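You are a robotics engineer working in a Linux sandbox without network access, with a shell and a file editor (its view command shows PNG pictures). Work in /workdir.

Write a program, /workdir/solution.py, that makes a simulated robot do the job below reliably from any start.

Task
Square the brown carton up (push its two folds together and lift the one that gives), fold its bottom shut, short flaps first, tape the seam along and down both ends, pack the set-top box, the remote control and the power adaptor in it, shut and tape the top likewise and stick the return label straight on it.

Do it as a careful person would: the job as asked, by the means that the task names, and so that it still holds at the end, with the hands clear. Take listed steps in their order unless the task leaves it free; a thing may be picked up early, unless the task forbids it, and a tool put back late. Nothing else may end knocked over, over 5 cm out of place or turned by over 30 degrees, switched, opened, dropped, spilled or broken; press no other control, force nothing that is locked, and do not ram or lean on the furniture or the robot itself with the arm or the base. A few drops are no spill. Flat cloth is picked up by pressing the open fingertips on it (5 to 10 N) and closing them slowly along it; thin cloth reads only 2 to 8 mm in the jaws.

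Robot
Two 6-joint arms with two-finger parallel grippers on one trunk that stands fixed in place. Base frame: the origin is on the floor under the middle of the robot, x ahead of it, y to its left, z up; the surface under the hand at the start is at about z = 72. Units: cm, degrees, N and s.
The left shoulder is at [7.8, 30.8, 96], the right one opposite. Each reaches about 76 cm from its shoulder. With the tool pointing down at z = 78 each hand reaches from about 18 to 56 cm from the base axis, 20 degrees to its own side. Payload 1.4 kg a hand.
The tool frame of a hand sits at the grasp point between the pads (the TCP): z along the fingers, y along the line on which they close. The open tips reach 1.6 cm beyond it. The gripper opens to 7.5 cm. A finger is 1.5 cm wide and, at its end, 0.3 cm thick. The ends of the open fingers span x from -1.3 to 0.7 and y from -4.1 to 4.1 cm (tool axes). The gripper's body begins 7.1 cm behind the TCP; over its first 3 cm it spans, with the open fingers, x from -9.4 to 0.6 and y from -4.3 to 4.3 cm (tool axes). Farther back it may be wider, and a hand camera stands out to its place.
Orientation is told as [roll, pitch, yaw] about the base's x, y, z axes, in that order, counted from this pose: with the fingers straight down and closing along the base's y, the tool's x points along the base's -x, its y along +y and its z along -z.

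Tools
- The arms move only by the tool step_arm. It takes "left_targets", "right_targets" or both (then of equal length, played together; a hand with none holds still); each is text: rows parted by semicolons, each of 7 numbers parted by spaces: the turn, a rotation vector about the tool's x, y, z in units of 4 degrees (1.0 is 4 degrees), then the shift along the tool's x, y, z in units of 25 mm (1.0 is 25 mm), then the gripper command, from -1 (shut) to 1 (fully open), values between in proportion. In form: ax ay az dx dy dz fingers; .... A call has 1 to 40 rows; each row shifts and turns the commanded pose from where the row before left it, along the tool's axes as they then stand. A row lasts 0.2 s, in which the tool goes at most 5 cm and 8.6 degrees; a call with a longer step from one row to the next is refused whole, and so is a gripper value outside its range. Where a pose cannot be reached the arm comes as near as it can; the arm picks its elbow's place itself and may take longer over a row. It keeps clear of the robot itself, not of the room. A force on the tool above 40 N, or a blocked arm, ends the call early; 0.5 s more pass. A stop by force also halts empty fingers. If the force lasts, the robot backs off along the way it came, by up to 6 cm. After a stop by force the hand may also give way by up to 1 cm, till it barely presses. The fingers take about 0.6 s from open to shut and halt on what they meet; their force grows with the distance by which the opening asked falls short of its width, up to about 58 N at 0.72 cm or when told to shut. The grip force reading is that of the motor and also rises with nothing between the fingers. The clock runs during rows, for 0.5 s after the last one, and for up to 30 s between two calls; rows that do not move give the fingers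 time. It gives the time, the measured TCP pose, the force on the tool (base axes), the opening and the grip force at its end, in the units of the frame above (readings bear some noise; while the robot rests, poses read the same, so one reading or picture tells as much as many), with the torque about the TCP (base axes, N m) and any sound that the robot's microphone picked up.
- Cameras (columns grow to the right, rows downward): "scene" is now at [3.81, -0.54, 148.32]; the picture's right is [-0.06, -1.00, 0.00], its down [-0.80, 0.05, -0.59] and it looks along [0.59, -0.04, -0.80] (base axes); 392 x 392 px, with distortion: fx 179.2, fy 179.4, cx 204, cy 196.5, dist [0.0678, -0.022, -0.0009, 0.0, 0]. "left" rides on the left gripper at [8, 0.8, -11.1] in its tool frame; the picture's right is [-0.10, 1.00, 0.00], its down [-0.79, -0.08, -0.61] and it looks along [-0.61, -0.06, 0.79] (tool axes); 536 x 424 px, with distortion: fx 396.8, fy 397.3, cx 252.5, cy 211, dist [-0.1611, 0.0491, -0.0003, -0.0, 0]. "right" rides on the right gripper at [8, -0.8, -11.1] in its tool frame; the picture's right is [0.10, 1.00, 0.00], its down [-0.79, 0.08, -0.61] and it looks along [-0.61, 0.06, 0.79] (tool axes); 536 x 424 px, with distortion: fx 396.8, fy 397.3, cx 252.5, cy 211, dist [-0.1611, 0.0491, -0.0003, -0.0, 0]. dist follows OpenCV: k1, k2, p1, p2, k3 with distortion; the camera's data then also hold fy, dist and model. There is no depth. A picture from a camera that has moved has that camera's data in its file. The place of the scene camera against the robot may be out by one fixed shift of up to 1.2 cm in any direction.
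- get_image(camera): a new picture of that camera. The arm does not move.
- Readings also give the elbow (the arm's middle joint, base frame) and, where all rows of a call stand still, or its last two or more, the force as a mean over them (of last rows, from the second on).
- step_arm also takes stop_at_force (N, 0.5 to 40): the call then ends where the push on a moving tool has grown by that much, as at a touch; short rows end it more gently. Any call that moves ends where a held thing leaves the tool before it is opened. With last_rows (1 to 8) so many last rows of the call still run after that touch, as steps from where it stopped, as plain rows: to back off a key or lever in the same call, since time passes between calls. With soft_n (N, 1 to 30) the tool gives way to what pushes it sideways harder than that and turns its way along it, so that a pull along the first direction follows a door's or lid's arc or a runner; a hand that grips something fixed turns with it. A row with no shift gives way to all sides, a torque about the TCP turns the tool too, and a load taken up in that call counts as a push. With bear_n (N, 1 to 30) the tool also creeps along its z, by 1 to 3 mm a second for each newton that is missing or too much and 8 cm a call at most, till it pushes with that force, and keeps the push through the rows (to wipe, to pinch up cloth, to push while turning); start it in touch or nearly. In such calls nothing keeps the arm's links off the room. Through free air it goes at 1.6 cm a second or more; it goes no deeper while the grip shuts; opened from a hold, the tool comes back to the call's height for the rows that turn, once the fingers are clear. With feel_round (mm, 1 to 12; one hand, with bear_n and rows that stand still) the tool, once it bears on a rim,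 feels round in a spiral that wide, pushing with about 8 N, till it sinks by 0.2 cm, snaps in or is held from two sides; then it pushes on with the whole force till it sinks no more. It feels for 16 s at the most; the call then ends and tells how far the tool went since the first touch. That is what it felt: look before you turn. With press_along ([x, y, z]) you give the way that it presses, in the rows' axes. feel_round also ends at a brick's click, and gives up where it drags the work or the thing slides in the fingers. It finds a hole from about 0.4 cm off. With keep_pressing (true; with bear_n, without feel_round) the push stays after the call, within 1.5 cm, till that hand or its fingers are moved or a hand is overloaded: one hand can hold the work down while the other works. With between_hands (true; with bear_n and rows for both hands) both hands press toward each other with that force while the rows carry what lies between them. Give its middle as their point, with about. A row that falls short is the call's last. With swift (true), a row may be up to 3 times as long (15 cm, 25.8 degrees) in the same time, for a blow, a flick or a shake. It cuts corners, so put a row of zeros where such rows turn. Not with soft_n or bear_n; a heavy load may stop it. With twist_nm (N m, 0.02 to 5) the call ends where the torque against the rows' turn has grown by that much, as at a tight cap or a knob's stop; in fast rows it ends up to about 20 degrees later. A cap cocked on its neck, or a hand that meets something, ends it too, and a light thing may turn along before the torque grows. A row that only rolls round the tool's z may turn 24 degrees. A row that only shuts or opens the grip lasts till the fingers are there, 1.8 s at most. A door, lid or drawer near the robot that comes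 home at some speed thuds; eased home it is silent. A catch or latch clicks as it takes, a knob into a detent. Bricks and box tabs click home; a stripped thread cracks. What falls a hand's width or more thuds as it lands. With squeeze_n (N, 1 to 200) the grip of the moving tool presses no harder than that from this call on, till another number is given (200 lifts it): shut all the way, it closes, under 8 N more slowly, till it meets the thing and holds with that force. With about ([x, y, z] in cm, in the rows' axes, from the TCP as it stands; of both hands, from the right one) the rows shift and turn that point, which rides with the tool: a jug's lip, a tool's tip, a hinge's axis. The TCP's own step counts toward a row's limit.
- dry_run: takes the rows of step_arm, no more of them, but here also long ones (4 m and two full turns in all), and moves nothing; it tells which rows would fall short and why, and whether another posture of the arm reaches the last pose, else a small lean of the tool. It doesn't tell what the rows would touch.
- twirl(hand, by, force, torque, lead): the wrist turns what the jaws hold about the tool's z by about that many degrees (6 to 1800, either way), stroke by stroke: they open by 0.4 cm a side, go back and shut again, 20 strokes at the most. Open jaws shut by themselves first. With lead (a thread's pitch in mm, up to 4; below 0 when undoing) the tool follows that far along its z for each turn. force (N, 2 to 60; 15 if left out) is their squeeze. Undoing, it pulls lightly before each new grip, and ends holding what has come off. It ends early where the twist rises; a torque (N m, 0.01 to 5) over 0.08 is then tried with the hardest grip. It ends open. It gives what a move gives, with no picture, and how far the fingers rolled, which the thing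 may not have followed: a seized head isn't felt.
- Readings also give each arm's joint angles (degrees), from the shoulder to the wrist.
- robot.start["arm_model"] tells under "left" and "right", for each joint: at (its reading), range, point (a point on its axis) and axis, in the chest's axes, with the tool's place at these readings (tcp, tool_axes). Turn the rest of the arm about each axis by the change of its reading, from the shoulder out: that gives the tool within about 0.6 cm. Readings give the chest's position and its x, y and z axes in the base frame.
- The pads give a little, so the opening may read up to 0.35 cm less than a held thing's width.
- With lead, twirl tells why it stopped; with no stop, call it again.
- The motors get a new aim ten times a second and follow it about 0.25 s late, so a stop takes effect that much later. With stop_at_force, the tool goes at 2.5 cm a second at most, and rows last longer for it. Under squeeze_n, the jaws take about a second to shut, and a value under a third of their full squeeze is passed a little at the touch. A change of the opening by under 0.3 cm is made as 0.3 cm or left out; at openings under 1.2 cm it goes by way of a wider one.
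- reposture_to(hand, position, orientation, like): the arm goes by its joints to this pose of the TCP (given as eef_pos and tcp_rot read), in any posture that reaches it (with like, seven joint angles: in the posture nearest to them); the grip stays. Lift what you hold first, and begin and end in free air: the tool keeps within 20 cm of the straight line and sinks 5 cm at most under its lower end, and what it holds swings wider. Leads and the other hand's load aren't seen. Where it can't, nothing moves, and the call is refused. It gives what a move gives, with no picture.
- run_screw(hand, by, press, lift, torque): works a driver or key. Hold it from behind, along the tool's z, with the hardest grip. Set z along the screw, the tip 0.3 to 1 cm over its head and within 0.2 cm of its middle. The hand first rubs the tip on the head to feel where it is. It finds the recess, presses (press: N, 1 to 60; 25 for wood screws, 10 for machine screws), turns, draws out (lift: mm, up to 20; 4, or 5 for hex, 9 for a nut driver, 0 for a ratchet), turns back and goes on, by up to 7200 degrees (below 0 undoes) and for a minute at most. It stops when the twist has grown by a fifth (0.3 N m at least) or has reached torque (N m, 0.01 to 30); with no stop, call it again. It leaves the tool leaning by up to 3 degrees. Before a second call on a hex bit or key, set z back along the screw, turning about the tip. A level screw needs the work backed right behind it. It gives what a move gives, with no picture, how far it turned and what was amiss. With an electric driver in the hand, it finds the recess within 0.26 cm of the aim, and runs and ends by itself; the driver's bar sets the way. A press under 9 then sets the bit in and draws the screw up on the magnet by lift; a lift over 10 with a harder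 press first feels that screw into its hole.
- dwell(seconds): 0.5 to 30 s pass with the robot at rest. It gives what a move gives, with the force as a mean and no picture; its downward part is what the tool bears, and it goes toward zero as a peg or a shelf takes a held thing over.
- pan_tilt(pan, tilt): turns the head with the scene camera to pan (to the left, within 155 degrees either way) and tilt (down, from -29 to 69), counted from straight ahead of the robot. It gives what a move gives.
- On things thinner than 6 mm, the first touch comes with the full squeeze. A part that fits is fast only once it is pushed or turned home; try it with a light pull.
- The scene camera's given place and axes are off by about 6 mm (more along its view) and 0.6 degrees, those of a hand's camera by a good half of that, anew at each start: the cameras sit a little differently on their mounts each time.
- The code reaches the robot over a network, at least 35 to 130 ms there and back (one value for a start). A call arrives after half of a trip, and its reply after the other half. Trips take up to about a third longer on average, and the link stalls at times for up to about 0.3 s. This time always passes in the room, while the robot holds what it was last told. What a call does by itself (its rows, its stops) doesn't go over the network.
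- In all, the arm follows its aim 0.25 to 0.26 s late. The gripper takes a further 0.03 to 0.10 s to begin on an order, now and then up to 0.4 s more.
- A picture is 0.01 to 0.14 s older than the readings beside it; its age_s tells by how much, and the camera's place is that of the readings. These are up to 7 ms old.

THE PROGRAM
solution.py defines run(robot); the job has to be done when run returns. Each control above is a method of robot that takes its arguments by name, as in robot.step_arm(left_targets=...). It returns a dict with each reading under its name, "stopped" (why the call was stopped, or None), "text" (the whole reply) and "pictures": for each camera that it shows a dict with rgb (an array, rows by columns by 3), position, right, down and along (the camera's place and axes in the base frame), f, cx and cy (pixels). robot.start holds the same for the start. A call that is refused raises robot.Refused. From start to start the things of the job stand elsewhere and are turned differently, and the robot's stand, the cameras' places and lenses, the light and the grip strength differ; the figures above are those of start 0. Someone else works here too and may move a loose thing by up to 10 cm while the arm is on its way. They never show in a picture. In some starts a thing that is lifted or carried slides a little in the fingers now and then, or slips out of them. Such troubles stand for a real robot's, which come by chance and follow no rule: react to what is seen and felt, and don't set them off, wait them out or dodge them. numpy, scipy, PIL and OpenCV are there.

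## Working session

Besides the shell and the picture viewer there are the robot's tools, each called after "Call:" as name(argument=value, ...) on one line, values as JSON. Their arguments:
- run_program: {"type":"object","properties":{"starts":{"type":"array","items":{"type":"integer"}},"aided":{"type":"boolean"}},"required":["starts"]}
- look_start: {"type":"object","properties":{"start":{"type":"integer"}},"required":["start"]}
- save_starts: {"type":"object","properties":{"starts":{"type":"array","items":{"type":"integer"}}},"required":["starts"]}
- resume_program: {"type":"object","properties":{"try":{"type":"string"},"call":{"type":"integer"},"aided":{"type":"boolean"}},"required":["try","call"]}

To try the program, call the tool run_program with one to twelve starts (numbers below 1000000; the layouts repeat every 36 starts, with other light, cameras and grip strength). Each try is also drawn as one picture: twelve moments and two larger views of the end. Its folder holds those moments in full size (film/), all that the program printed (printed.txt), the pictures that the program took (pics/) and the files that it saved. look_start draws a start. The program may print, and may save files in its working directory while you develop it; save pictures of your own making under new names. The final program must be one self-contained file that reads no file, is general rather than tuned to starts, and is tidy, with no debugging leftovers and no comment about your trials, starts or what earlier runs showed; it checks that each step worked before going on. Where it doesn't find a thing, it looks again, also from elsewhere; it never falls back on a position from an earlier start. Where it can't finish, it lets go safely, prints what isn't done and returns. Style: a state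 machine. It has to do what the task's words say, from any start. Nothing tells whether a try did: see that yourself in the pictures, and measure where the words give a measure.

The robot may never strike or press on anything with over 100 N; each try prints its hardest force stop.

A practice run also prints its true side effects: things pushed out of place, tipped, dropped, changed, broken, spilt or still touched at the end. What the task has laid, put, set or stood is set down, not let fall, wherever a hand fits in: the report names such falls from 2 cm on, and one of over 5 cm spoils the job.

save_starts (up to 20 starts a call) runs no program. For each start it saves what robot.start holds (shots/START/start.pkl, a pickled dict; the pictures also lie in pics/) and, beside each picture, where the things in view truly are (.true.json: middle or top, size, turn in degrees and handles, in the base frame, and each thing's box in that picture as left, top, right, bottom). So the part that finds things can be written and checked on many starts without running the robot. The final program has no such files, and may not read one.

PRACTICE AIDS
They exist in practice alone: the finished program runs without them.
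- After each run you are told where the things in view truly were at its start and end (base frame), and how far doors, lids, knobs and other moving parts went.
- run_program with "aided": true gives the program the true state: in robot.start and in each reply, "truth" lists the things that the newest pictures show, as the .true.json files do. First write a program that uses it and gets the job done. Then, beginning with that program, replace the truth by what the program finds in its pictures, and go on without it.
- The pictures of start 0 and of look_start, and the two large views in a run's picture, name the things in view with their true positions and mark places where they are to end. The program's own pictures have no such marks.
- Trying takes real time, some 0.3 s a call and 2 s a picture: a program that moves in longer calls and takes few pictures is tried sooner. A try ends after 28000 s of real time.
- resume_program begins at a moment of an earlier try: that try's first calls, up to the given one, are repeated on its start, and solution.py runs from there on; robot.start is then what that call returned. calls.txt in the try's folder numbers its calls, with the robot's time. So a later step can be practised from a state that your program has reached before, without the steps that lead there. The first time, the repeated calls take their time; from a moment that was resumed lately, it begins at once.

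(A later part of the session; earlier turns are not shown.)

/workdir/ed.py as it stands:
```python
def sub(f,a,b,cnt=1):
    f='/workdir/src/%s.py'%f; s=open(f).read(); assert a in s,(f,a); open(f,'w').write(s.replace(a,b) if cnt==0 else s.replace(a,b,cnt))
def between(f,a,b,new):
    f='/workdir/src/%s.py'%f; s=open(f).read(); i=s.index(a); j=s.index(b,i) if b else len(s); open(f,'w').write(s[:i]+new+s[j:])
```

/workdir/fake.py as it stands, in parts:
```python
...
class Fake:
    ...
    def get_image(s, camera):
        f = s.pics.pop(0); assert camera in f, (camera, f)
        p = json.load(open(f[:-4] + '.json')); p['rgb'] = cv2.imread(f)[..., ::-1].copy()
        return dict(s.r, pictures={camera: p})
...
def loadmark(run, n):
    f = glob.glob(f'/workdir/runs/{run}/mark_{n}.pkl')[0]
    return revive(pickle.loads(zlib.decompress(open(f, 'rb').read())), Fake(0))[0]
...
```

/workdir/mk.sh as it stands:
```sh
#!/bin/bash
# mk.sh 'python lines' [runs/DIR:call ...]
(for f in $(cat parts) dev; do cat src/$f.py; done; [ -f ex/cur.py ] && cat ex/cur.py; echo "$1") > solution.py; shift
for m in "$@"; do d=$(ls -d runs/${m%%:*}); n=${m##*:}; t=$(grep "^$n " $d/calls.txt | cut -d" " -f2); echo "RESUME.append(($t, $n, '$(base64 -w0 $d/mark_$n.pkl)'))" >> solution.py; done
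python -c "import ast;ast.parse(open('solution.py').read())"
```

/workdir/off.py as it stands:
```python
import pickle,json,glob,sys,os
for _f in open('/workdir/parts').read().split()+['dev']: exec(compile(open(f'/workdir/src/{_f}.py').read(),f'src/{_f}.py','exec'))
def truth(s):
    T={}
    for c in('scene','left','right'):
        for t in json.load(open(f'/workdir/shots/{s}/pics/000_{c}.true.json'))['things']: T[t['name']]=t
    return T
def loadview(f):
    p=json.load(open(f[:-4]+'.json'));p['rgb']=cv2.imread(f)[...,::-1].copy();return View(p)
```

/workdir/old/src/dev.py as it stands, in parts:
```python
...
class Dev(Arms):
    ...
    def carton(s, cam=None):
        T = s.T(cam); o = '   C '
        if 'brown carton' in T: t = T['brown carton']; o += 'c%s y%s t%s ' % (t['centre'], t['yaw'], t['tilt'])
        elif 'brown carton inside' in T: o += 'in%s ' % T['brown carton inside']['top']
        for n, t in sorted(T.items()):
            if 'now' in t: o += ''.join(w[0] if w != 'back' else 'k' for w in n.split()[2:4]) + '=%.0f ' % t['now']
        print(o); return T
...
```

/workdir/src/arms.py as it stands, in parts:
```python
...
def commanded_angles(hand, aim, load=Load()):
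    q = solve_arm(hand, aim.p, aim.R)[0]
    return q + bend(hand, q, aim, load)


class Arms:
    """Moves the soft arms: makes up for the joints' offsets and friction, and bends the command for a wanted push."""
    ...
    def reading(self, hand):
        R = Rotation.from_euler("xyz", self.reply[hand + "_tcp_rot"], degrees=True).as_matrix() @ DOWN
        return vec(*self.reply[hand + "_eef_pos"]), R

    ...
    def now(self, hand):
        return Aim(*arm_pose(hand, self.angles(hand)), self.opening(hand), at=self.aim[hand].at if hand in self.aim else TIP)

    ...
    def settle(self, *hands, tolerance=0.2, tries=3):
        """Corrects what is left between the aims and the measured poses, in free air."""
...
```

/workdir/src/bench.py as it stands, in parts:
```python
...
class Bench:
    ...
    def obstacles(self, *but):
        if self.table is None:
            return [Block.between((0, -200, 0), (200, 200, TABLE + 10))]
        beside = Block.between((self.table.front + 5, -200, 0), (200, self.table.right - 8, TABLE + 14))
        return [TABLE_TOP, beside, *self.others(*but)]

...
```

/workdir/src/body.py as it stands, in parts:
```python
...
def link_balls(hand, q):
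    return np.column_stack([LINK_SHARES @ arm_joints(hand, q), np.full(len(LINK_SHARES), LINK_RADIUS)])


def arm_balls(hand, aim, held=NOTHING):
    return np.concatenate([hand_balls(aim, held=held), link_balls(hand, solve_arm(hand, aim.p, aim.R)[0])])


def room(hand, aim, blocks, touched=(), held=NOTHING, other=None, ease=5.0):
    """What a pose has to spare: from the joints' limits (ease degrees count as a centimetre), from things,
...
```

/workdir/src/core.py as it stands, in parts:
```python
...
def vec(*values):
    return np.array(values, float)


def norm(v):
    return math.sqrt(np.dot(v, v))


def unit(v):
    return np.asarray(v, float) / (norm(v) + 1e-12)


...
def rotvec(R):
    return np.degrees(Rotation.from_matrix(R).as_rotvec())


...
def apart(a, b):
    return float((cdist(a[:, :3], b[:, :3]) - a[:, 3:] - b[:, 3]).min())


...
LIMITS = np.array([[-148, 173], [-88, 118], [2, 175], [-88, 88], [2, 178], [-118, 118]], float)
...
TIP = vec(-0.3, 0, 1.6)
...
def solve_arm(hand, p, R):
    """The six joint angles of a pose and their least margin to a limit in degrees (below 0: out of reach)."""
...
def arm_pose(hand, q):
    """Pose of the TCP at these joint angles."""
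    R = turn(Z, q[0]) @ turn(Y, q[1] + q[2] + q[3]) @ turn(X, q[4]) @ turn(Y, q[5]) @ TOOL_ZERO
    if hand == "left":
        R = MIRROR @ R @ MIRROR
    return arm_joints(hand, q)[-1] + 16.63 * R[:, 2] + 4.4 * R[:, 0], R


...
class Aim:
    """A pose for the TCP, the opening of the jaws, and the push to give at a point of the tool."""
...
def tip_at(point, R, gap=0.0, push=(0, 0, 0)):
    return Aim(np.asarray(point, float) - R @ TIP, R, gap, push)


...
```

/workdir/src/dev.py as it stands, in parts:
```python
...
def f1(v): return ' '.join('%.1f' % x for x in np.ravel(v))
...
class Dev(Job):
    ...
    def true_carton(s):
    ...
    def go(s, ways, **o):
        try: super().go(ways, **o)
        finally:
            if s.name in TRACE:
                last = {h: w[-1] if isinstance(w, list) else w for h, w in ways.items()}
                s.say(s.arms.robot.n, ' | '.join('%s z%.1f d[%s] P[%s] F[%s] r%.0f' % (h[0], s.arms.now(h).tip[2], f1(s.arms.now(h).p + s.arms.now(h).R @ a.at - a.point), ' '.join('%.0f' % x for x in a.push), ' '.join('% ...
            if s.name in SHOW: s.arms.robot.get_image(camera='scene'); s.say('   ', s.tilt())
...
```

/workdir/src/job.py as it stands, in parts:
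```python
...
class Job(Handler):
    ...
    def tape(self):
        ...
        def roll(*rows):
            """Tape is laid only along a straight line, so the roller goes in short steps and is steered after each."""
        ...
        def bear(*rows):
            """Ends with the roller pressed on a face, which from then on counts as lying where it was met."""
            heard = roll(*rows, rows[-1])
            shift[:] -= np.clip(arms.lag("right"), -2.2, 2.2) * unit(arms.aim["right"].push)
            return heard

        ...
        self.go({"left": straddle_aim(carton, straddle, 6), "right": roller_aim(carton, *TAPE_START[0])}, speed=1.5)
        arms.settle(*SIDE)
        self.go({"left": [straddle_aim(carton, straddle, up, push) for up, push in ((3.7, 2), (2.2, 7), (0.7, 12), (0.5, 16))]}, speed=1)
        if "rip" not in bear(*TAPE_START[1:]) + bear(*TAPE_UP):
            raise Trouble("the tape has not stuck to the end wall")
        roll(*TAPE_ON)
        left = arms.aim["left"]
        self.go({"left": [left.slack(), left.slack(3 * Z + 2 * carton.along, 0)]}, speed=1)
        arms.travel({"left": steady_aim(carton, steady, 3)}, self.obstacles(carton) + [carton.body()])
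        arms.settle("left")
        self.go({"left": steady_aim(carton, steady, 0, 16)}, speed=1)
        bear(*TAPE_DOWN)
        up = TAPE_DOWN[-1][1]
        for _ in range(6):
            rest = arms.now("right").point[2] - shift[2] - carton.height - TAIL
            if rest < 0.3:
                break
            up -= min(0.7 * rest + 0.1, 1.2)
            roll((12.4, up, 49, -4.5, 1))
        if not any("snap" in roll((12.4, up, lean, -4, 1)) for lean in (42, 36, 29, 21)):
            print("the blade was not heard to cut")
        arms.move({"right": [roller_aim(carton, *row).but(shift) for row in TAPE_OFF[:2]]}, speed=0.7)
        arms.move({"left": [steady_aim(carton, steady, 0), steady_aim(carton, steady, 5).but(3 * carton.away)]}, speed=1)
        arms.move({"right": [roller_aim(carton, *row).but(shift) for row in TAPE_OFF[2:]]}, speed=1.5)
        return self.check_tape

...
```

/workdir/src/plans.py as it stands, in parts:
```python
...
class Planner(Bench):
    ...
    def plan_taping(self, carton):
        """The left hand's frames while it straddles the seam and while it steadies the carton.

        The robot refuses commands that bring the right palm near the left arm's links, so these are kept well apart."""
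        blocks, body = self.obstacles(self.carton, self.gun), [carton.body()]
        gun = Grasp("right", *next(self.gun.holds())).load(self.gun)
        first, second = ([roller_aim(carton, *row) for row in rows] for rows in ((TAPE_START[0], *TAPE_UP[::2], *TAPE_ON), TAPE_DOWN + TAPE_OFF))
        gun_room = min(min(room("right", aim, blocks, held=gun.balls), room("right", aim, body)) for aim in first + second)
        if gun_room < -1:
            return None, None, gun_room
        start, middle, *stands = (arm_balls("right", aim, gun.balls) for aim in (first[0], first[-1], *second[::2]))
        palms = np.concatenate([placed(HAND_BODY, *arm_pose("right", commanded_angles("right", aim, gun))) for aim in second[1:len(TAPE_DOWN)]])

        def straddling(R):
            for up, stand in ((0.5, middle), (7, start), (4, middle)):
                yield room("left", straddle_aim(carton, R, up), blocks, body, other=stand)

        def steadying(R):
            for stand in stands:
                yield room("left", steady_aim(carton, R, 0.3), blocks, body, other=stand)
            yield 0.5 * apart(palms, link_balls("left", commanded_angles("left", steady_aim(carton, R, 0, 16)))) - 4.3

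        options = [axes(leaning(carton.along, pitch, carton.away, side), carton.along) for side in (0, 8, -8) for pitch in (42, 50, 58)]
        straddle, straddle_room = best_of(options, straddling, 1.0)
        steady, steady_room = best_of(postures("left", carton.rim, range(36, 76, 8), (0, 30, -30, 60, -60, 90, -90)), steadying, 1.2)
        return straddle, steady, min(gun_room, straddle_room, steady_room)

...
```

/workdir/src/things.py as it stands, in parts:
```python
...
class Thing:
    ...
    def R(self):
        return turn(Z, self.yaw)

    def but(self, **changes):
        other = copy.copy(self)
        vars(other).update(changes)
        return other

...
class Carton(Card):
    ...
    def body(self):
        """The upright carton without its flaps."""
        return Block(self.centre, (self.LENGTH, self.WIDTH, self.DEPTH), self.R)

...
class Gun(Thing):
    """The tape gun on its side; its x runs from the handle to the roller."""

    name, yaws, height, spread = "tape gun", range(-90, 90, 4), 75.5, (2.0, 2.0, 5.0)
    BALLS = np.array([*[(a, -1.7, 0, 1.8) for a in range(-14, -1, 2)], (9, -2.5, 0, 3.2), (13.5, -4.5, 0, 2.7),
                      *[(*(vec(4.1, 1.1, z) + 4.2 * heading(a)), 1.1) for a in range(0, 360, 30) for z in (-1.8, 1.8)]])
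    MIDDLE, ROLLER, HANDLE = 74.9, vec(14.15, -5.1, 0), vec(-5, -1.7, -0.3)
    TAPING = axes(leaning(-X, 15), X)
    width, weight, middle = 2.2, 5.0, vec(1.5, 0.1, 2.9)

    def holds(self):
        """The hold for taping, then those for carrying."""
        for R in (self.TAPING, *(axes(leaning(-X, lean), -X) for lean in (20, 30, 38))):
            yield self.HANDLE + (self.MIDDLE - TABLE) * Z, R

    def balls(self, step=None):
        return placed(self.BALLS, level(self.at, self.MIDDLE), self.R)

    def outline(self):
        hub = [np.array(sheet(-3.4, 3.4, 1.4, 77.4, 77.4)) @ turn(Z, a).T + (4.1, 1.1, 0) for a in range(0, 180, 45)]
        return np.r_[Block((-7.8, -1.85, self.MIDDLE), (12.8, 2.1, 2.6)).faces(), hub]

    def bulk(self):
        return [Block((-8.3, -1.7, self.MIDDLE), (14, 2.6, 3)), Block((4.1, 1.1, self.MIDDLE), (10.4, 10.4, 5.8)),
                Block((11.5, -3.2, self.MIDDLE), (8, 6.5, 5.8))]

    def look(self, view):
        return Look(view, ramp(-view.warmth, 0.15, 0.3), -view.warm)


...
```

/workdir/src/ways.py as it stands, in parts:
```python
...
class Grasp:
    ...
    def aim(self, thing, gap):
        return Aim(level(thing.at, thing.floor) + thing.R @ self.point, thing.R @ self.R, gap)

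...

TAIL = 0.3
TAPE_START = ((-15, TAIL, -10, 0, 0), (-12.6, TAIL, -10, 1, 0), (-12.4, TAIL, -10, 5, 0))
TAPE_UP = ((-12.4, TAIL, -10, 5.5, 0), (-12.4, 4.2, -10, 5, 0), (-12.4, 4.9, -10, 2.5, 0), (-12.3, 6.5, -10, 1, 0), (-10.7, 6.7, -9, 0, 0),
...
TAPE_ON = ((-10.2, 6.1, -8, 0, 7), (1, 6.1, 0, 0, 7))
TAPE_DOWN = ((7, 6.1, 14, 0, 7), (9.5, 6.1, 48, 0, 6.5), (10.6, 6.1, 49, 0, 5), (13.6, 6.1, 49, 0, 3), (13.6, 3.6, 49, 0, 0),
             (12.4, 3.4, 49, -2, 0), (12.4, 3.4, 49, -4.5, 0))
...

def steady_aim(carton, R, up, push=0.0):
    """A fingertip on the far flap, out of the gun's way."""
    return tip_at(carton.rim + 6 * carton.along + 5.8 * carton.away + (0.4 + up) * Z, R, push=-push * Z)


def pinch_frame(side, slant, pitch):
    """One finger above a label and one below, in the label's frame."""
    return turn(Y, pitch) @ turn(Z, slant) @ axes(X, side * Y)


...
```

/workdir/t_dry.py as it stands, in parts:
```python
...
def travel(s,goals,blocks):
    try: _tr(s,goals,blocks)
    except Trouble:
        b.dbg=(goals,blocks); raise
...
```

```bash
cd /workdir && cat > /tmp/e.py <<'EOF'
from ed import *
sub('ways','''    return tip_at(carton.rim + 6 * carton.along + 5.8 * carton.away + (0.4 + up) * Z, R, push=-push * Z)''',
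'''    return tip_at(carton.rim + STEADY[0] * carton.along + STEADY[1] * carton.away + (0.4 + up) * Z, R, push=-push * Z)''')
sub('ways','TAIL = 0.3\n','TAIL, STEADY = 0.3, (1.5, 6.2)\n')
sub('things','''for a in range(0, 360, 30) for z in (-1.8, 1.8)]])''','''for a in range(0, 360, 30) for z in (-1.8, 1.8)],
                      *[(x, y, -2.3, 0.6) for x in range(0, 15, 2) for y in (-1.8 - 0.3 * x, 0.5 - 0.3 * x, 2.5 - 0.3 * x)]])''')
sub('plans','''            yield 0.5 * apart(palms, link_balls("left", commanded_angles("left", steady_aim(carton, R, 0, 16)))) - 4.3
''','''            yield 0.5 * apart(palms, link_balls("left", commanded_angles("left", steady_aim(carton, R, 0, 16)))) - 3.3
''')
EOF
python - < /tmp/e.py && cat > t_steady.py <<'EOF'
from fake import *
import sys
for m in sys.argv[1:]:
    d, n = m.split(':')
    job = loadmark(d, int(n))
    job = job[0] if isinstance(job, tuple) else job
    c = job.carton; M = np.array([c.along, c.away, Z])
    import fake
    G = job.plan_taping.__func__.__globals__
    for st in ((6,5.8),(3,6.2),(1.5,6.2),(0,6.2),(-2,6.2),(1.5,4.5)):
        G['STEADY'] = st
        a, b, sp = job.plan_taping(c)
        print(m, st, '%.2f' % sp, 'z', (M @ b[:,2]).round(2), 'x', (M @ b[:,0]).round(2))
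EOF
sed -n 1,60p fake.py; python t_steady.py 125_start4:203 125_start2:199 125_start2:513
```

```text
from off import *
class Fake:
    """ideal arms; pictures replayed from a run folder"""
    class Refused(Exception): pass
    def __init__(s, start, folder=None):
        s.start = pickle.load(open(f'/workdir/shots/{start}/start.pkl', 'rb')); s.r = dict(s.start); s.r['stopped'] = None; s.r['text'] = ''; s.t = 0
        s.pics = sorted(glob.glob(f'{folder}/pics/*.png'))[3:] if folder else []
        s.pose = {h: (vec(*s.r[h + '_eef_pos']), Rotation.from_euler('xyz', s.r[h + '_tcp_rot'], degrees=True).as_matrix() @ DOWN) for h in SIDE}; s.width = {h: 0 for h in SIDE}
    def step_arm(s, left_targets=None, right_targets=None, **k):
        for h, t in (('left', left_targets), ('right', right_targets)):
            if not t: continue
            p, R = s.pose[h]
            for row in t.split(';'):
                v = vec(*map(float, row.split())); p = p + R @ v[3:6] * 2.5; R = R @ from_rotvec(v[:3] * 4)
            s.pose[h] = p, R; s.r[h + '_eef_pos'] = list(p); s.r[h + '_tcp_rot'] = list(to_rpy(R)); s.r[h + '_opening'] = max(s.width[h], (v[6] + 1) * 3.75)
        s.t += 0.5 + 0.2 * len((left_targets or right_targets).split(';')); s.r['t'] = s.t
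        return dict(s.r)
    def pan_tilt(s, **k): return dict(s.r)
    def dwell(s, seconds): s.t += seconds; return dict(s.r)
    def get_image(s, camera):
        f = s.pics.pop(0); assert camera in f, (camera, f)
        p = json.load(open(f[:-4] + '.json')); p['rgb'] = cv2.imread(f)[..., ::-1].copy()
        return dict(s.r, pictures={camera: p})
def drawn(v, faces, scale=1.0, pts=None, flip=False):
    im = cv2.resize(np.clip(v.rgb[..., ::-1] * 150 * (.5 + .5 * v.open[..., None]), 0, 255).astype(np.uint8), None, fx=scale, fy=scale, interpolation=cv2.INTER_CUBIC if scale > 1 else cv2.INTER_AREA)
    for q in v.project(faces): cv2.polylines(im, [np.round(((np.clip(q, -2000, 2000) + .5) * scale - .5) * 16).astype(np.int32)], True, (0, 255, 255), 1, cv2.LINE_AA, 4)
    return im[::-1, ::-1].copy() if flip else im
def sheetpng(ims, cols, out='/workdir/v/a.png'):
    H = max(i.shape[0] for i in ims); W = max(i.shape[1] for i in ims); ims = [cv2.copyMakeBorder(i, 0, H - i.shape[0], 0, W - i.shape[1], 0) for i in ims]
    while len(ims) % cols: ims.append(ims[0] * 0)
    cv2.imwrite(out, np.vstack([np.hstack(ims[i:i + cols]) for i in range(0, len(ims), cols)]))
def world(s, C=None):
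    d = pickle.load(open('/workdir/layouts.pkl', 'rb'))[s]; b = (C or Planner)(Fake(s)); tb = b.table = object.__new__(Table)
    tb.front, tb.left = d['front'], d['left']; tb.back, tb.right = tb.front + 68, tb.left - 87
    tb.leaflet = Block.between((0, d['ly'] - 46, 0), (24, d['ly'], 32)).placed(vec(d['lx'], 0, TABLE), turn(Y, 28))
    b.carton = FlatCarton(*d['flat']); b.gun = Gun(*d['blue tape gun']); b.feeder = Feeder(d['return label'][0], d['return label'][1] + 90)
    b.items = [C(*d[C.name]) for C in (SetTopBox, Remote, Adaptor)]
    for t in b.things(): t.known = True
    return b
def loadmark(run, n):
    f = glob.glob(f'/workdir/runs/{run}/mark_{n}.pkl')[0]
    return revive(pickle.loads(zlib.decompress(open(f, 'rb').read())), Fake(0))[0]
def runview(job, f, rest=True):
    """a picture of a run as the program saw it (arms at rest masked)"""
    cam = f.split('_')[-1][:-4]; v = loadview(f); E = job.eyes
    v.at, v.R = E.place(cam, E.told(cam, v), E.fix[cam], job.arms.offset.get(cam))
    if cam == 'scene' and rest: v = v.without(sum((arm_parts(h, rest_aim(h)) for h in SIDE), []), .9)
    v.balance(E.colour[cam]); return v
def closeviews(job, fs, gap=0.0):
    """pictures taken together, the arms masked where their own cameras say they are"""
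    E=job.eyes; cams=[f.split('_')[-1][:-4] for f in fs]; vs=[loadview(f) for f in fs]; aims={h:rest_aim(h) for h in SIDE}
    for c,v in zip(cams,vs):
        if c!='scene': aims[c]=Aim(*arm_pose(c,E.told(c,v)+job.arms.offset[c]),gap)
    out=[]
    for c,v in zip(cams,vs):
        v.at,v.R=E.place(c,E.told(c,v),E.fix[c],job.arms.offset.get(c))
        for h in SIDE:
            parts=arm_parts(h,aims[h]); v=v.without(parts[:3],.35) if h==c else v.without(parts,.9)
        v.balance(E.colour[c]); out.append(v)
    return out
125_start4:203 (6, 5.8) 1.20 z [-0.45 -0.81 -0.37] x [ 0.59  0.04 -0.8 ]
125_start4:203 (3, 6.2) 1.42 z [-0.57 -0.65 -0.5 ] x [ 0.81 -0.57 -0.18]
125_start4:203 (1.5, 6.2) 1.30 z [-0.57 -0.65 -0.5 ] x [ 0.81 -0.57 -0.18]
125_start4:203 (0, 6.2) 1.75 z [-0.57 -0.65 -0.5 ] x [ 0.26 -0.72  0.64]
125_start4:203 (-2, 6.2) 1.94 z [-0.61 -0.7  -0.37] x [ 0.32 -0.65  0.69]
125_start4:203 (1.5, 4.5) 0.75 z [-0.45 -0.81 -0.37] x [ 0.18  0.33 -0.93]
125_start2:199 (6, 5.8) 1.21 z [-0.47 -0.8  -0.37] x [ 0.84 -0.28 -0.46]
125_start2:199 (3, 6.2) 1.23 z [-0.62 -0.69 -0.37] x [ 0.63 -0.73  0.29]
125_start2:199 (1.5, 6.2) 1.32 z [-0.58 -0.64 -0.5 ] x [ 0.6  -0.75  0.27]
125_start2:199 (0, 6.2) 1.34 z [-0.58 -0.64 -0.5 ] x [ 0.24 -0.73  0.64]
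125_start2:199 (-2, 6.2) 1.60 z [-0.62 -0.69 -0.37] x [ 0.31 -0.66  0.69]
125_start2:199 (1.5, 4.5) 0.61 z [-0.47 -0.8  -0.37] x [ 0.19  0.32 -0.93]
125_start2:513 (6, 5.8) 1.30 z [-0.49 -0.62 -0.62] x [ 0.84 -0.14 -0.53]
125_start2:513 (3, 6.2) 1.26 z [-0.49 -0.62 -0.62] x [ 0.84 -0.14 -0.53]
125_start2:513 (1.5, 6.2) 1.48 z [-0.54 -0.68 -0.5 ] x [ 0.79 -0.2  -0.58]
125_start2:513 (0, 6.2) 1.39 z [-0.54 -0.68 -0.5 ] x [ 0.79 -0.2  -0.58]
125_start2:513 (-2, 6.2) 1.28 z [-0.67 -0.55 -0.5 ] x [ 0.74 -0.57 -0.35]
125_start2:513 (1.5, 4.5) 1.09 z [-0.58 -0.73 -0.37] x [ 0.46  0.09 -0.88]
```

```bash
cd /workdir && cat > /tmp/e.py <<'EOF'
from ed import *
sub('ways','''    return tip_at(carton.rim + STEADY[0] * carton.along + STEADY[1] * carton.away + (0.4 + up) * Z, R, push=-push * Z)''',
'''    return tip_at(carton.rim + 6 * carton.away + (0.4 + up) * Z, R, push=-push * Z)''')
sub('ways','TAIL, STEADY = 0.3, (1.5, 6.2)\n','TAIL = 0.3\n')
sub('ways','''TAPE_DOWN = ((7, 6.1, 14, 0, 7), (9.5''','''TAPE_DOWN = ((5.5, 6.1, 10, 0, 7), (7, 6.1, 14, 0, 7), (9.5''')
sub('job','''        arms.travel({"left": steady_aim(carton, steady, 3)}, self.obstacles(carton) + [carton.body()])
        arms.settle("left")
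        self.go({"left": steady_aim(carton, steady, 0, 16)}, speed=1)
        bear(*TAPE_DOWN)
''','''        arms.travel({"left": steady_aim(carton, steady, 3).but(3 * carton.away)}, self.obstacles(carton) + [carton.body()])
        roll(TAPE_DOWN[0])
        self.go({"left": steady_aim(carton, steady, 2)}, speed=1.5)
        arms.settle("left")
        self.go({"left": steady_aim(carton, steady, 0, 16)}, speed=1)
        bear(*TAPE_DOWN[1:])
''')
sub('plans','''        start, middle, *stands = (arm_balls("right", aim, gun.balls) for aim in (first[0], first[-1], *second[::2]))''',
'''        start, middle, *stands = (arm_balls("right", aim, gun.balls) for aim in (first[0], first[-1], *second[::2], second[-2]))''')
EOF
python - < /tmp/e.py && cat > ex/cur.py <<'EOF'
_play = Arms.play
def play(a, steps, *x, **k):
    r = _play(a, steps, *x, **k)
    j = JOB[0] if JOB else None
    if j and j.name == 'tape' and 'right' in j.held and norm(a.aim['right'].at - TIP) > 5:
        c = j.carton; M = np.array([c.along, c.away, Z]); h = a.now('right'); g = h.R @ Gun.TAPING.T
        if 'right' in steps and (h.point - c.centre) @ c.along > 0:
            e = M @ rotvec(h.R @ a.aim['right'].R.T)
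            print('%.1f %.1f %.1f r%.0f' % (*(M @ (h.point - c.centre))[[0, 2, 1]], norm(e)), end=' | ')
        elif 'left' in steps and len(steps['left']) > 1:
            a.robot.get_image(camera='scene'); print('\nL[%s]' % f1(M @ (a.now('left').tip - c.rim)), j.true_carton().split(' e')[-1], end=' ')
    return r
Arms.play = play
JOB = []
_step = Dev.step
def step(s, st): JOB[:] = [s]; return _step(s, st)
Dev.step = step
EOF
./mk.sh "MOST_TROUBLES=0; STOP_AT=['tumble','peel']" 125_start4:203 125_start2:199 125_start2:513 125_start7:230
```

```text
(no output)
```

Call:
resume_program(try="125_start4", call=203, aided=true)

```text
start 4: the program ran to its end; ended at 480 s after 91 calls; force stops 0; side effects: none; picture: runs/133_start4/film.png
truly, at the start (base frame, cm): brown carton middle [49.0, -8.7, 72.2], turned -90.0 degrees; set-top box middle [35.7, 9.8, 73.4], turned -129.0 degrees; brown carton inside top [44.8, -8.7, 79.8], turned -90.0 degrees; remote control middle [52.6, 22.4, 73.0], turned 11.0 degrees; power adaptor middle [46.5, 7.4, 73.5], turned -59.0 degrees; return label middle [63.8, 12.8, 79.5], turned -90.0 degrees; brown carton front bottom flap middle [40.4, -8.7, 72.2], turned to 0.0 degrees (shut 90.0, open 0.0); brown carton left bottom flap middle [40.8, -5.2, 72.8], turned to 0.0 degrees (shut 90.0, open 0.0); brown carton back bottom flap middle [40.4, -23.7, 73.1], turned to 0.0 degrees (shut 90.0, open 0.0); brown carton left wall middle [49.0, -5.2, 72.8], turned to 2.0 degrees (shut 90.0, open 0.0); brown carton back wall middle [49.0, -23.7, 73.1], turned to 178.0 degrees (shut 90.0, open 0.0); brown carton front top flap middle [57.6, -8.7, 72.2], turned to 0.0 degrees (shut 90.0, open 0.0); brown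 carton left top flap middle [57.2, -5.2, 72.8], turned to 0.0 degrees (shut 90.0, open 0.0); brown carton back top flap middle [57.6, -23.7, 73.1], turned to 0.0 degrees (shut 90.0, open 0.0); blue tape gun middle [53.4, -46.8, 74.9], turned 10.0 degrees; label feeder middle [67.1, 12.8, 75.7], turned -90.0 degrees
truly, at the end (base frame, cm): brown carton middle [40.6, -20.0, 84.4], turned -43.0 degrees; brown carton inside top [45.9, -14.4, 88.6], turned -43.0 degrees; blue tape gun middle [53.3, -53.5, 74.9], turned 28.0 degrees; brown carton front bottom flap middle [43.2, -17.2, 89.2], turned to 90.2 degrees (shut 90.0, open 0.0); brown carton right bottom flap middle [51.6, -19.5, 88.8], turned to 90.7 degrees (shut 90.0, open 0.0); brown carton right wall middle [54.2, -22.3, 84.4], turned to 87.5 degrees (shut 90.0, open 0.0); brown carton left bottom flap middle [40.6, -9.6, 88.8], turned to 89.9 degrees (shut 90.0, open 0.0)
truly, parts that move: brown carton front bottom flap turns from 90 (shut) to 0 (open) degrees: 0 at the start, 0 to 90.3 on the way, 90.2 at the end; brown carton left bottom flap turns from 90 (shut) to 0 (open) degrees: 0 at the start, 0 to 90.3 on the way, 89.9 at the end; brown carton back bottom flap turns from 90 (shut) to 0 (open) degrees: 0 at the start, 0 to 90.3 on the way, 90.2 at the end; brown carton left wall turns from 90 (shut) to 0 (open) degrees: 2 at the start, 2 to 87.5 on the way, 87.5 at the end; brown carton back wall turns from 90 (shut) to 0 (open) degrees: 178 at the start, 92.6 to 178 on the way, 92.6 at the end; brown carton front top flap turns from 90 (shut) to 0 (open) degrees: 0 at the start, 0 to 1.5 on the way, 1.5 at the end; brown carton left top flap turns from 90 (shut) to 0 (open) degrees: 0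 at the start, 0 to 0 on the way, -0 at the end; brown carton back top flap turns from 90 (shut) to 0 (open) degrees: 0 at the start, 0 to 1.3 on the way, 0.6 at the end

L[6.9 -0.1 7.4] [-0.2 0.2 0.0 1.7] w87/90 f90,-,53,53 
L[6.7 0.0 6.3] [0.5 0.6 0.0 -1.3] w87/90 f90,91,53,53 
L[7.6 -0.1 -0.1] [0.6 0.7 0.0 -1.3] w87/90 f90,91,90,90 0.1 5.9 -0.1 r1 | 
L[7.9 -0.2 3.4] [0.6 0.7 0.0 -1.3] w88/90 f90,91,90,90 
L[2.4 8.2 0.1] [0.6 0.7 0.0 -1.3] w88/90 f90,91,90,90 1.8 6.0 -0.1 r1 | 3.3 6.0 0.1 r1 | 4.9 6.0 -0.1 r2 | 
L[0.2 6.0 2.1] [0.6 0.7 0.0 -1.3] w88/90 f90,91,90,90 
L[0.3 6.2 -0.4] [0.7 0.8 0.0 -1.3] w88/90 f90,91,90,90 6.2 6.0 -0.2 r2 | 6.8 6.0 -0.2 r2 | 7.5 6.0 -0.2 r2 | 7.7 5.9 0.0 r3 | 8.2 6.0 -0.0 r3 | 8.9 6.0 -0.1 r3 | 9.9 6.2 -0.1 r3 | 12.6 4.1 -0.3 r4 | 14.2 4.4 0.2 r3 | 14.1 4.2 0.7 r1 | 13.8 3.6 0.3 r1 | 11.8 4.3 -0.3 r3 | 11.6 4.2 -0.1 r3 | 11.6 4.0 -0.0 r3 | 11.6 2.5 0.3 r2 | 11.6 1.3 0.0 r1 | 11.6 0.3 -0.1 r2 | #279 snap; 11.6 0.2 0.0 r1 | 14.5 1.2 0.2 r1 | 
L[3.4 7.6 0.2] [1.0 0.8 0.0 -2.1] w88/90 f90,91,90,90 203 tape: T1 @46,-14,134 e[1.0 0.8 0.0 -2.1] w88/90 f90,91,90,90
283 check_tape: T1 @45,-15,139 e[0.1 0.1 0.0 2.3] w88/90 f90,91,90,-
Not done: pack the set-top box
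```

```bash
cd /workdir && cat > t_steady.py <<'EOF'
from fake import *
import sys
for m in sys.argv[1:]:
    d, n = m.split(':')
    job = loadmark(d, int(n))
    c = job.carton; M = np.array([c.along, c.away, Z])
    a, b, sp = job.plan_taping(c)
    print(m, '%.2f' % sp, 'z', (M @ b[:,2]).round(2), 'x', (M @ b[:,0]).round(2))
    for up, aw in ((0,0),(2,0),(3,3),(5,3),(5,0)):
        aim = steady_aim(c, b, up).but(aw*c.away); q, r = solve_arm('left', aim.p, aim.R)
        print('  ', up, aw, q.round(0), '%.1f' % r, (M @ (Aim(*arm_pose('left', q)).tip - c.rim)).round(1))
print(LIMITS.T)
EOF
python t_steady.py 125_start4:203 125_start2:199; grep -n "def solve_arm" -A32 src/core.py; grep -n "class Aim" -A42 src/core.py
```

```text
125_start4:203 1.37 z [-0.57 -0.65 -0.5 ] x [ 0.26 -0.72  0.64]
   0 0 [27. 65. 49. 35. 35. 84.] 14.7 [-0.   6.   0.4]
   2 0 [27. 64. 47. 39. 35. 84.] 12.9 [-0.   6.   2.4]
   3 3 [24. 72. 27. 54. 34. 79.] 2.2 [-0.   9.   3.4]
   5 3 [24. 77. 14. 63. 34. 79.] -0.3 [0.  9.  5.4]
   5 0 [27. 63. 42. 45. 35. 84.] 9.3 [-0.   6.   5.4]
125_start2:199 1.29 z [-0.58 -0.64 -0.5 ] x [ 0.24 -0.73  0.64]
   0 0 [26. 64. 52. 34. 35. 83.] 16.9 [-0.   6.   0.4]
   2 0 [26. 62. 50. 38. 35. 83.] 15.1 [-0.   6.   2.4]
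   3 3 [23. 70. 32. 51. 34. 79.] 4.0 [-0.   9.   3.4]
   5 3 [23. 71. 25. 57. 34. 79.] 1.5 [-0.   9.   5.4]
   5 0 [26. 61. 45. 44. 35. 83.] 11.4 [-0.   6.   5.4]
[[-148.  -88.    2.  -88.    2. -118.]
 [ 173.  118.  175.   88.  178.  118.]]
164:def solve_arm(hand, p, R):
165-    """The six joint angles of a pose and their least margin to a limit in degrees (below 0: out of reach)."""
166-    if hand == "left":
167-        p, R = MIRROR @ p, MIRROR @ R @ MIRROR
168-    w = p - 16.63 * R[:, 2] - 4.4 * R[:, 0] - SHOULDER
169-    swing = math.atan2(w[1], w[0])
170-    c, s = math.cos(swing), math.sin(swing)
171-    M = np.array([[c, s, 0], [-s, c, 0], [0, 0, 1]]) @ R @ TOOL_ZERO.T
172-    pitch = math.atan2(M[0, 1], M[2, 1])
173-    r, h = math.hypot(w[0], w[1]) - 2.0 - WRIST * math.sin(pitch), w[2] - WRIST * math.cos(pitch)
174-    d = math.hypot(r, h)
175-    bend = math.acos(max(-1.0, min(1.0, (d * d - UPPER_ARM ** 2 - FOREARM ** 2) / (2 * UPPER_ARM * FOREARM))))
176-    lift = math.degrees(math.atan2(r, h) - math.atan2(FOREARM * math.sin(bend), UPPER_ARM + FOREARM * math.cos(bend)))
177-    elbow = math.degrees(bend) + FOREARM_BEND
178-    q = vec(math.degrees(swing), lift, elbow, wrap(math.degrees(pitch) - lift - elbow),
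179-            math.degrees(math.acos(max(-1.0, min(1.0, M[1, 1])))), math.degrees(math.atan2(M[1, 0], -M[1, 2])))
180-    return q, float(min((q - LIMITS[:, 0]).min(), (LIMITS[:, 1] - q).min(), 6.0 * (UPPER_ARM + FOREARM - d)))
181-
182-
183-def arm_joints(hand, q):
184-    """Where the shoulder, the elbow, its outer corner and the two wrist joints lie."""
185-    swing, a, b, c = np.radians((q[0], q[1], q[1] + q[2], q[1] + q[2] + q[3]))
186-    r, h = np.cumsum([(2.0, 0.0), (UPPER_ARM * math.sin(a), UPPER_ARM * math.cos(a)), (-6 * math.cos(b), 6 * math.sin(b)),
187-                      (24.5 * math.sin(b), 24.5 * math.cos(b)), (WRIST * math.sin(c), WRIST * math.cos(c))], 0).T
188-    return shoulder(hand) + np.column_stack([r * math.cos(swing), -SIDE[hand] * r * math.sin(swing), h])
189-
190-
191-def arm_pose(hand, q):
192-    """Pose of the TCP at these joint angles."""
193-    R = turn(Z, q[0]) @ turn(Y, q[1] + q[2] + q[3]) @ turn(X, q[4]) @ turn(Y, q[5]) @ TOOL_ZERO
194-    if hand == "left":
195-        R = MIRROR @ R @ MIRROR
196-    return arm_joints(hand, q)[-1] + 16.63 * R[:, 2] + 4.4 * R[:, 0], R
206:class Aim:
207-    """A pose for the TCP, the opening of the jaws, and the push to give at a point of the tool."""
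208-
209-    def __init__(self, p, R, gap=None, push=(0, 0, 0), at=TIP):
210-        self.p, self.R, self.gap = np.asarray(p, float), R, gap
211-        self.push, self.at = np.asarray(push, float), np.asarray(at, float)
212-
213-    @property
214-    def tip(self):
215-        return self.p + self.R @ TIP
216-
217-    @property
218-    def point(self):
219-        return self.p + self.R @ self.at
220-
221-    def but(self, shift=(0, 0, 0), gap=None, push=None):
222-        return Aim(self.p + shift, self.R, self.gap if gap is None else gap, self.push if push is None else push, self.at)
223-
224-    def slack(self, shift=(0, 0, 0), gap=None):
225-        return self.but(shift, gap, (0, 0, 0))
226-
227-    def towards(self, other, share):
228-        R = self.R @ from_rotvec(share * rotvec(self.R.T @ other.R))
229-        p = (1 - share) * (self.p + self.R @ other.at) + share * other.point - R @ other.at
230-        return Aim(p, R, other.gap, (1 - share) * self.push + share * other.push, other.at)
231-
232-
233-def tip_at(point, R, gap=0.0, push=(0, 0, 0)):
234-    return Aim(np.asarray(point, float) - R @ TIP, R, gap, push)
235-
236-
237-def margin(hand, aim):
238-    return solve_arm(hand, aim.p, aim.R)[1]
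```

```bash
cd /workdir && cat > ex/cur.py <<'EOF'
_play = Arms.play
def play(a, steps, *x, **k):
    r = _play(a, steps, *x, **k)
    j = JOB[0] if JOB else None
    if j and j.name == 'tape' and 'right' in j.held and norm(a.aim['right'].at - TIP) > 5:
        c = j.carton; M = np.array([c.along, c.away, Z]); h = a.now('right'); g = h.R @ Gun.TAPING.T
        if 'left' in steps and len(steps['left']) > 1 and (h.point - c.centre) @ c.along > 0:
            print('L[%s]' % f1(M @ (a.now('left').tip - c.rim)), 'aim', f1(M @ (a.aim['left'].tip - c.rim)), 'read-sent', f1(M @ (a.reading('left')[0] - a.sent['left'][0])), 'q', a.reply['left_joint angles'], 'cmd', f1(solve_arm('left', *a.sent['left'])[0]), 'F', a.reply['left_force'], 'trim', f1(a.trim['left']))
    return r
Arms.play = play
JOB = []
_step = Dev.step
def step(s, st): JOB[:] = [s]; return _step(s, st)
Dev.step = step
EOF
./mk.sh "MOST_TROUBLES=0; STOP_AT=['check_tape']" 125_start4:203 125_start2:199 125_start2:513 125_start7:230
```

```text
(no output)
```

Call:
resume_program(try="125_start4", call=203, aided=true)

```text
start 4: the program ran to its end; ended at 461 s after 75 calls; force stops 0; side effects: rt carton back is still touched; rt gun is still touched; picture: runs/134_start4/film.png
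truly, at the start (base frame, cm): brown carton middle [49.0, -8.7, 72.2], turned -90.0 degrees; set-top box middle [35.7, 9.8, 73.4], turned -129.0 degrees; brown carton inside top [44.8, -8.7, 79.8], turned -90.0 degrees; remote control middle [52.6, 22.4, 73.0], turned 11.0 degrees; power adaptor middle [46.5, 7.4, 73.5], turned -59.0 degrees; return label middle [63.8, 12.8, 79.5], turned -90.0 degrees; brown carton front bottom flap middle [40.4, -8.7, 72.2], turned to 0.0 degrees (shut 90.0, open 0.0); brown carton left bottom flap middle [40.8, -5.2, 72.8], turned to 0.0 degrees (shut 90.0, open 0.0); brown carton back bottom flap middle [40.4, -23.7, 73.1], turned to 0.0 degrees (shut 90.0, open 0.0); brown carton left wall middle [49.0, -5.2, 72.8], turned to 2.0 degrees (shut 90.0, open 0.0); brown carton back wall middle [49.0, -23.7, 73.1], turned to 178.0 degrees (shut 90.0, open 0.0); brown carton front top flap middle [57.6, -8.7, 72.2], turned to 0.0 degrees (shut 90.0, open 0.0); brown carton left top flap middle [57.2, -5.2, 72.8], turned to 0.0 degrees (shut 90.0, open 0.0); brown carton back top flap middle [57.6, -23.7, 73.1], turned to 0.0 degrees (shut 90.0, open 0.0); blue tape gun middle [53.4, -46.8, 74.9], turned 10.0 degrees; label feeder middle [67.1, 12.8, 75.7], turned -90.0 degrees
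truly, at the end (base frame, cm): brown carton middle [40.9, -19.5, 84.4], turned -44.0 degrees; brown carton inside top [46.2, -14.0, 88.6], turned -44.0 degrees; brown carton back bottom flap middle [49.3, -11.6, 89.2], turned to 90.2 degrees (shut 90.0, open 0.0); blue tape gun middle [57.6, -24.1, 108.7], turned 140.0 degrees; brown carton left bottom flap middle [41.0, -9.2, 88.8], turned to 89.9 degrees (shut 90.0, open 0.0); brown carton front bottom flap middle [43.5, -16.8, 89.2], turned to 90.2 degrees (shut 90.0, open 0.0); brown carton right bottom flap middle [51.9, -19.2, 88.8], turned to 90.7 degrees (shut 90.0, open 0.0); brown carton right wall middle [54.5, -21.9, 84.4], turned to 87.5 degrees (shut 90.0, open 0.0); brown carton right top flap middle [54.5, -21.9, 76.2], turned to -0.0 degrees (shut 90.0, open 0.0); carton leaflet middle [86.9, -19.2, 85.3], turned -90.0 degrees
truly, parts that move: brown carton front bottom flap turns from 90 (shut) to 0 (open) degrees: 0 at the start, 0 to 90.3 on the way, 90.2 at the end; brown carton left bottom flap turns from 90 (shut) to 0 (open) degrees: 0 at the start, 0 to 90.3 on the way, 89.9 at the end; brown carton back bottom flap turns from 90 (shut) to 0 (open) degrees: 0 at the start, 0 to 90.3 on the way, 90.2 at the end; brown carton left wall turns from 90 (shut) to 0 (open) degrees: 2 at the start, 2 to 87.5 on the way, 87.5 at the end; brown carton back wall turns from 90 (shut) to 0 (open) degrees: 178 at the start, 92.6 to 178 on the way, 92.6 at the end; brown carton front top flap turns from 90 (shut) to 0 (open) degrees: 0 at the start, 0 to 1.4 on the way, 1.4 at the end; brown carton left top flap turns from 90 (shut) to 0 (open) degrees: 0 at the start, 0 to 0 on the way, -0 at the end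; brown carton back top flap turns from 90 (shut) to 0 (open) degrees: 0 at the start, 0 to 1.3 on the way, 1.3 at the end
L[8.0 0.0 3.8] aim 8.0 -0.0 3.5 read-sent -0.3 -0.7 0.4 q [47.7, 24.6, 0.0, 90.0, 23.2, 92.3, 5.0] cmd 47.0 24.5 90.8 23.2 92.4 4.4 F [2.7, -2.9, 0.2] trim -0.9 0.0 0.6 -0.8 -0.2 -0.4
L[2.1 8.5 1.2] aim -0.0 9.0 3.4 read-sent -0.2 -0.7 1.4 q [21.8, 71.2, 0.0, 27.0, 65.2, 39.5, 74.7] cmd 21.0 77.4 18.0 70.6 38.9 74.3 F [0.7, -0.1, 1.5] trim -0.9 0.0 0.6 -0.8 -0.2 -0.4
L[0.3 6.1 2.2] aim 0.0 6.0 2.4 read-sent 0.3 -0.6 -0.3 q [24.8, 67.5, 0.0, 33.3, 56.0, 40.3, 78.8] cmd 24.4 69.2 29.1 57.8 40.8 78.3 F [14.3, -4.8, -0.5] trim -0.9 0.0 0.6 -0.8 -0.2 -0.4
L[0.8 5.9 -0.5] aim 0.0 6.0 0.4 read-sent -3.7 -1.4 12.4 q [25.2, 69.8, 0.0, 32.9, 57.5, 42.2, 77.9] cmd 24.7 79.3 33.7 62.4 54.8 75.6 F [-3.9, 2.4, 17.7] trim -0.7 4.0 -4.0 3.5 0.1 -0.5
#274 snap; L[3.8 6.9 0.2] aim -0.0 9.0 5.4 read-sent -0.2 -1.2 1.2 q [22.2, 72.4, 0.0, 28.0, 71.1, 36.9, 74.5] cmd 21.3 77.9 18.0 77.1 39.2 73.4 F [-5.9, 0.0, -0.7] trim -0.7 4.0 -4.0 3.5 0.1 -0.5
203 tape: T1 @46,-14,134 e[0.7 0.5 0.0 -2.8] w88/90 f90,91,90,90
Not done: shut and tape its bottom
```

```bash
cd /workdir && cat > /tmp/e.py <<'EOF'
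from ed import *
between('ways','def steady_aim','def pinch_frame','''def steady_aim(carton, R, back, push=0.0):
    """A fingertip on the far flap, behind the gun."""
    return tip_at(carton.rim + carton.along + 6 * carton.away + 0.4 * Z + back * unit(Z - 1.5 * R[:, 2]), R, push=-push * Z)


''')
sub('job','''        arms.travel({"left": steady_aim(carton, steady, 3).but(3 * carton.away)}, self.obstacles(carton) + [carton.body()])''',
'''        arms.travel({"left": steady_aim(carton, steady, 5)}, self.obstacles(carton) + [carton.body()])''')
sub('job','''steady_aim(carton, steady, 5).but(3 * carton.away)]}''','''steady_aim(carton, steady, 5)]}''')
sub('plans','''            for stand in stands:
                yield room("left", steady_aim(carton, R, 0.3), blocks, body, other=stand)
''','''            for back, stand in ((5, middle), *((0.3, stand) for stand in stands)):
                yield room("left", steady_aim(carton, R, back), blocks, body, other=stand, ease=7)
''')
EOF
python - < /tmp/e.py && cat > t_steady.py <<'EOF'
from fake import *
import sys
for m in sys.argv[1:]:
    d, n = m.split(':')
    job = loadmark(d, int(n))
    for dx, dy, yaw in ((0,0,0),(1.5,0,3),(0,-2,0),(2,-2,3)):
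        c = job.carton.but(at=job.carton.at+vec(dx,dy,0), yaw=job.carton.yaw+yaw); M = np.array([c.along, c.away, Z])
        a, b, sp = job.plan_taping(c)
        print(m, c.at[:2].round(1), '%.0f %.2f' % (c.yaw, sp), 'z', (M @ b[:,2]).round(2), 'x', (M @ b[:,0]).round(2), [int(solve_arm('left', x.p, x.R)[0][2]) for x in (steady_aim(c, b, 0), steady_aim(c, b, 5))])
EOF
./mk.sh ""; python t_steady.py 125_start4:203 125_start2:513 125_start7:230
```

```text
125_start4:203 [ 45.4 -15.2] 132 1.33 z [-0.61 -0.7  -0.37] x [ 0.79 -0.58 -0.19] [52, 50]
125_start4:203 [ 46.9 -15.2] 135 1.21 z [-0.67 -0.54 -0.5 ] x [ 0.68 -0.2  -0.7 ] [66, 67]
125_start4:203 [ 45.4 -17.2] 132 1.22 z [-0.59 -0.71 -0.37] x [ 0.73 -0.28 -0.62] [47, 45]
125_start4:203 [ 47.4 -17.2] 135 1.56 z [-0.67 -0.55 -0.5 ] x [ 0.69 -0.19 -0.7 ] [57, 60]
125_start2:513 [ 45.2 -16. ] 134 1.42 z [-0.54 -0.68 -0.5 ] x [ 0.79 -0.2  -0.58] [49, 50]
125_start2:513 [ 46.7 -16. ] 137 1.23 z [-0.52 -0.46 -0.72] x [ 0.83 -0.05 -0.56] [46, 48]
125_start2:513 [ 45.2 -18. ] 134 1.46 z [-0.6  -0.52 -0.62] x [ 0.76 -0.12 -0.64] [57, 61]
125_start2:513 [ 47.2 -18. ] 137 1.84 z [-0.58 -0.53 -0.62] x [ 0.76 -0.1  -0.64] [50, 55]
125_start7:230 [ 46.9 -15. ] 133 1.24 z [-0.61 -0.7  -0.37] x [ 0.79 -0.59 -0.19] [46, 45]
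125_start7:230 [ 48.4 -15. ] 136 1.60 z [-0.59 -0.72 -0.37] x [ 0.46  0.08 -0.88] [55, 53]
125_start7:230 [ 46.9 -17. ] 133 1.43 z [-0.6  -0.71 -0.37] x [ 0.47  0.07 -0.88] [52, 50]
125_start7:230 [ 48.9 -17. ] 136 1.59 z [-0.67 -0.55 -0.5 ] x [ 0.69 -0.2  -0.7 ] [52, 55]
```

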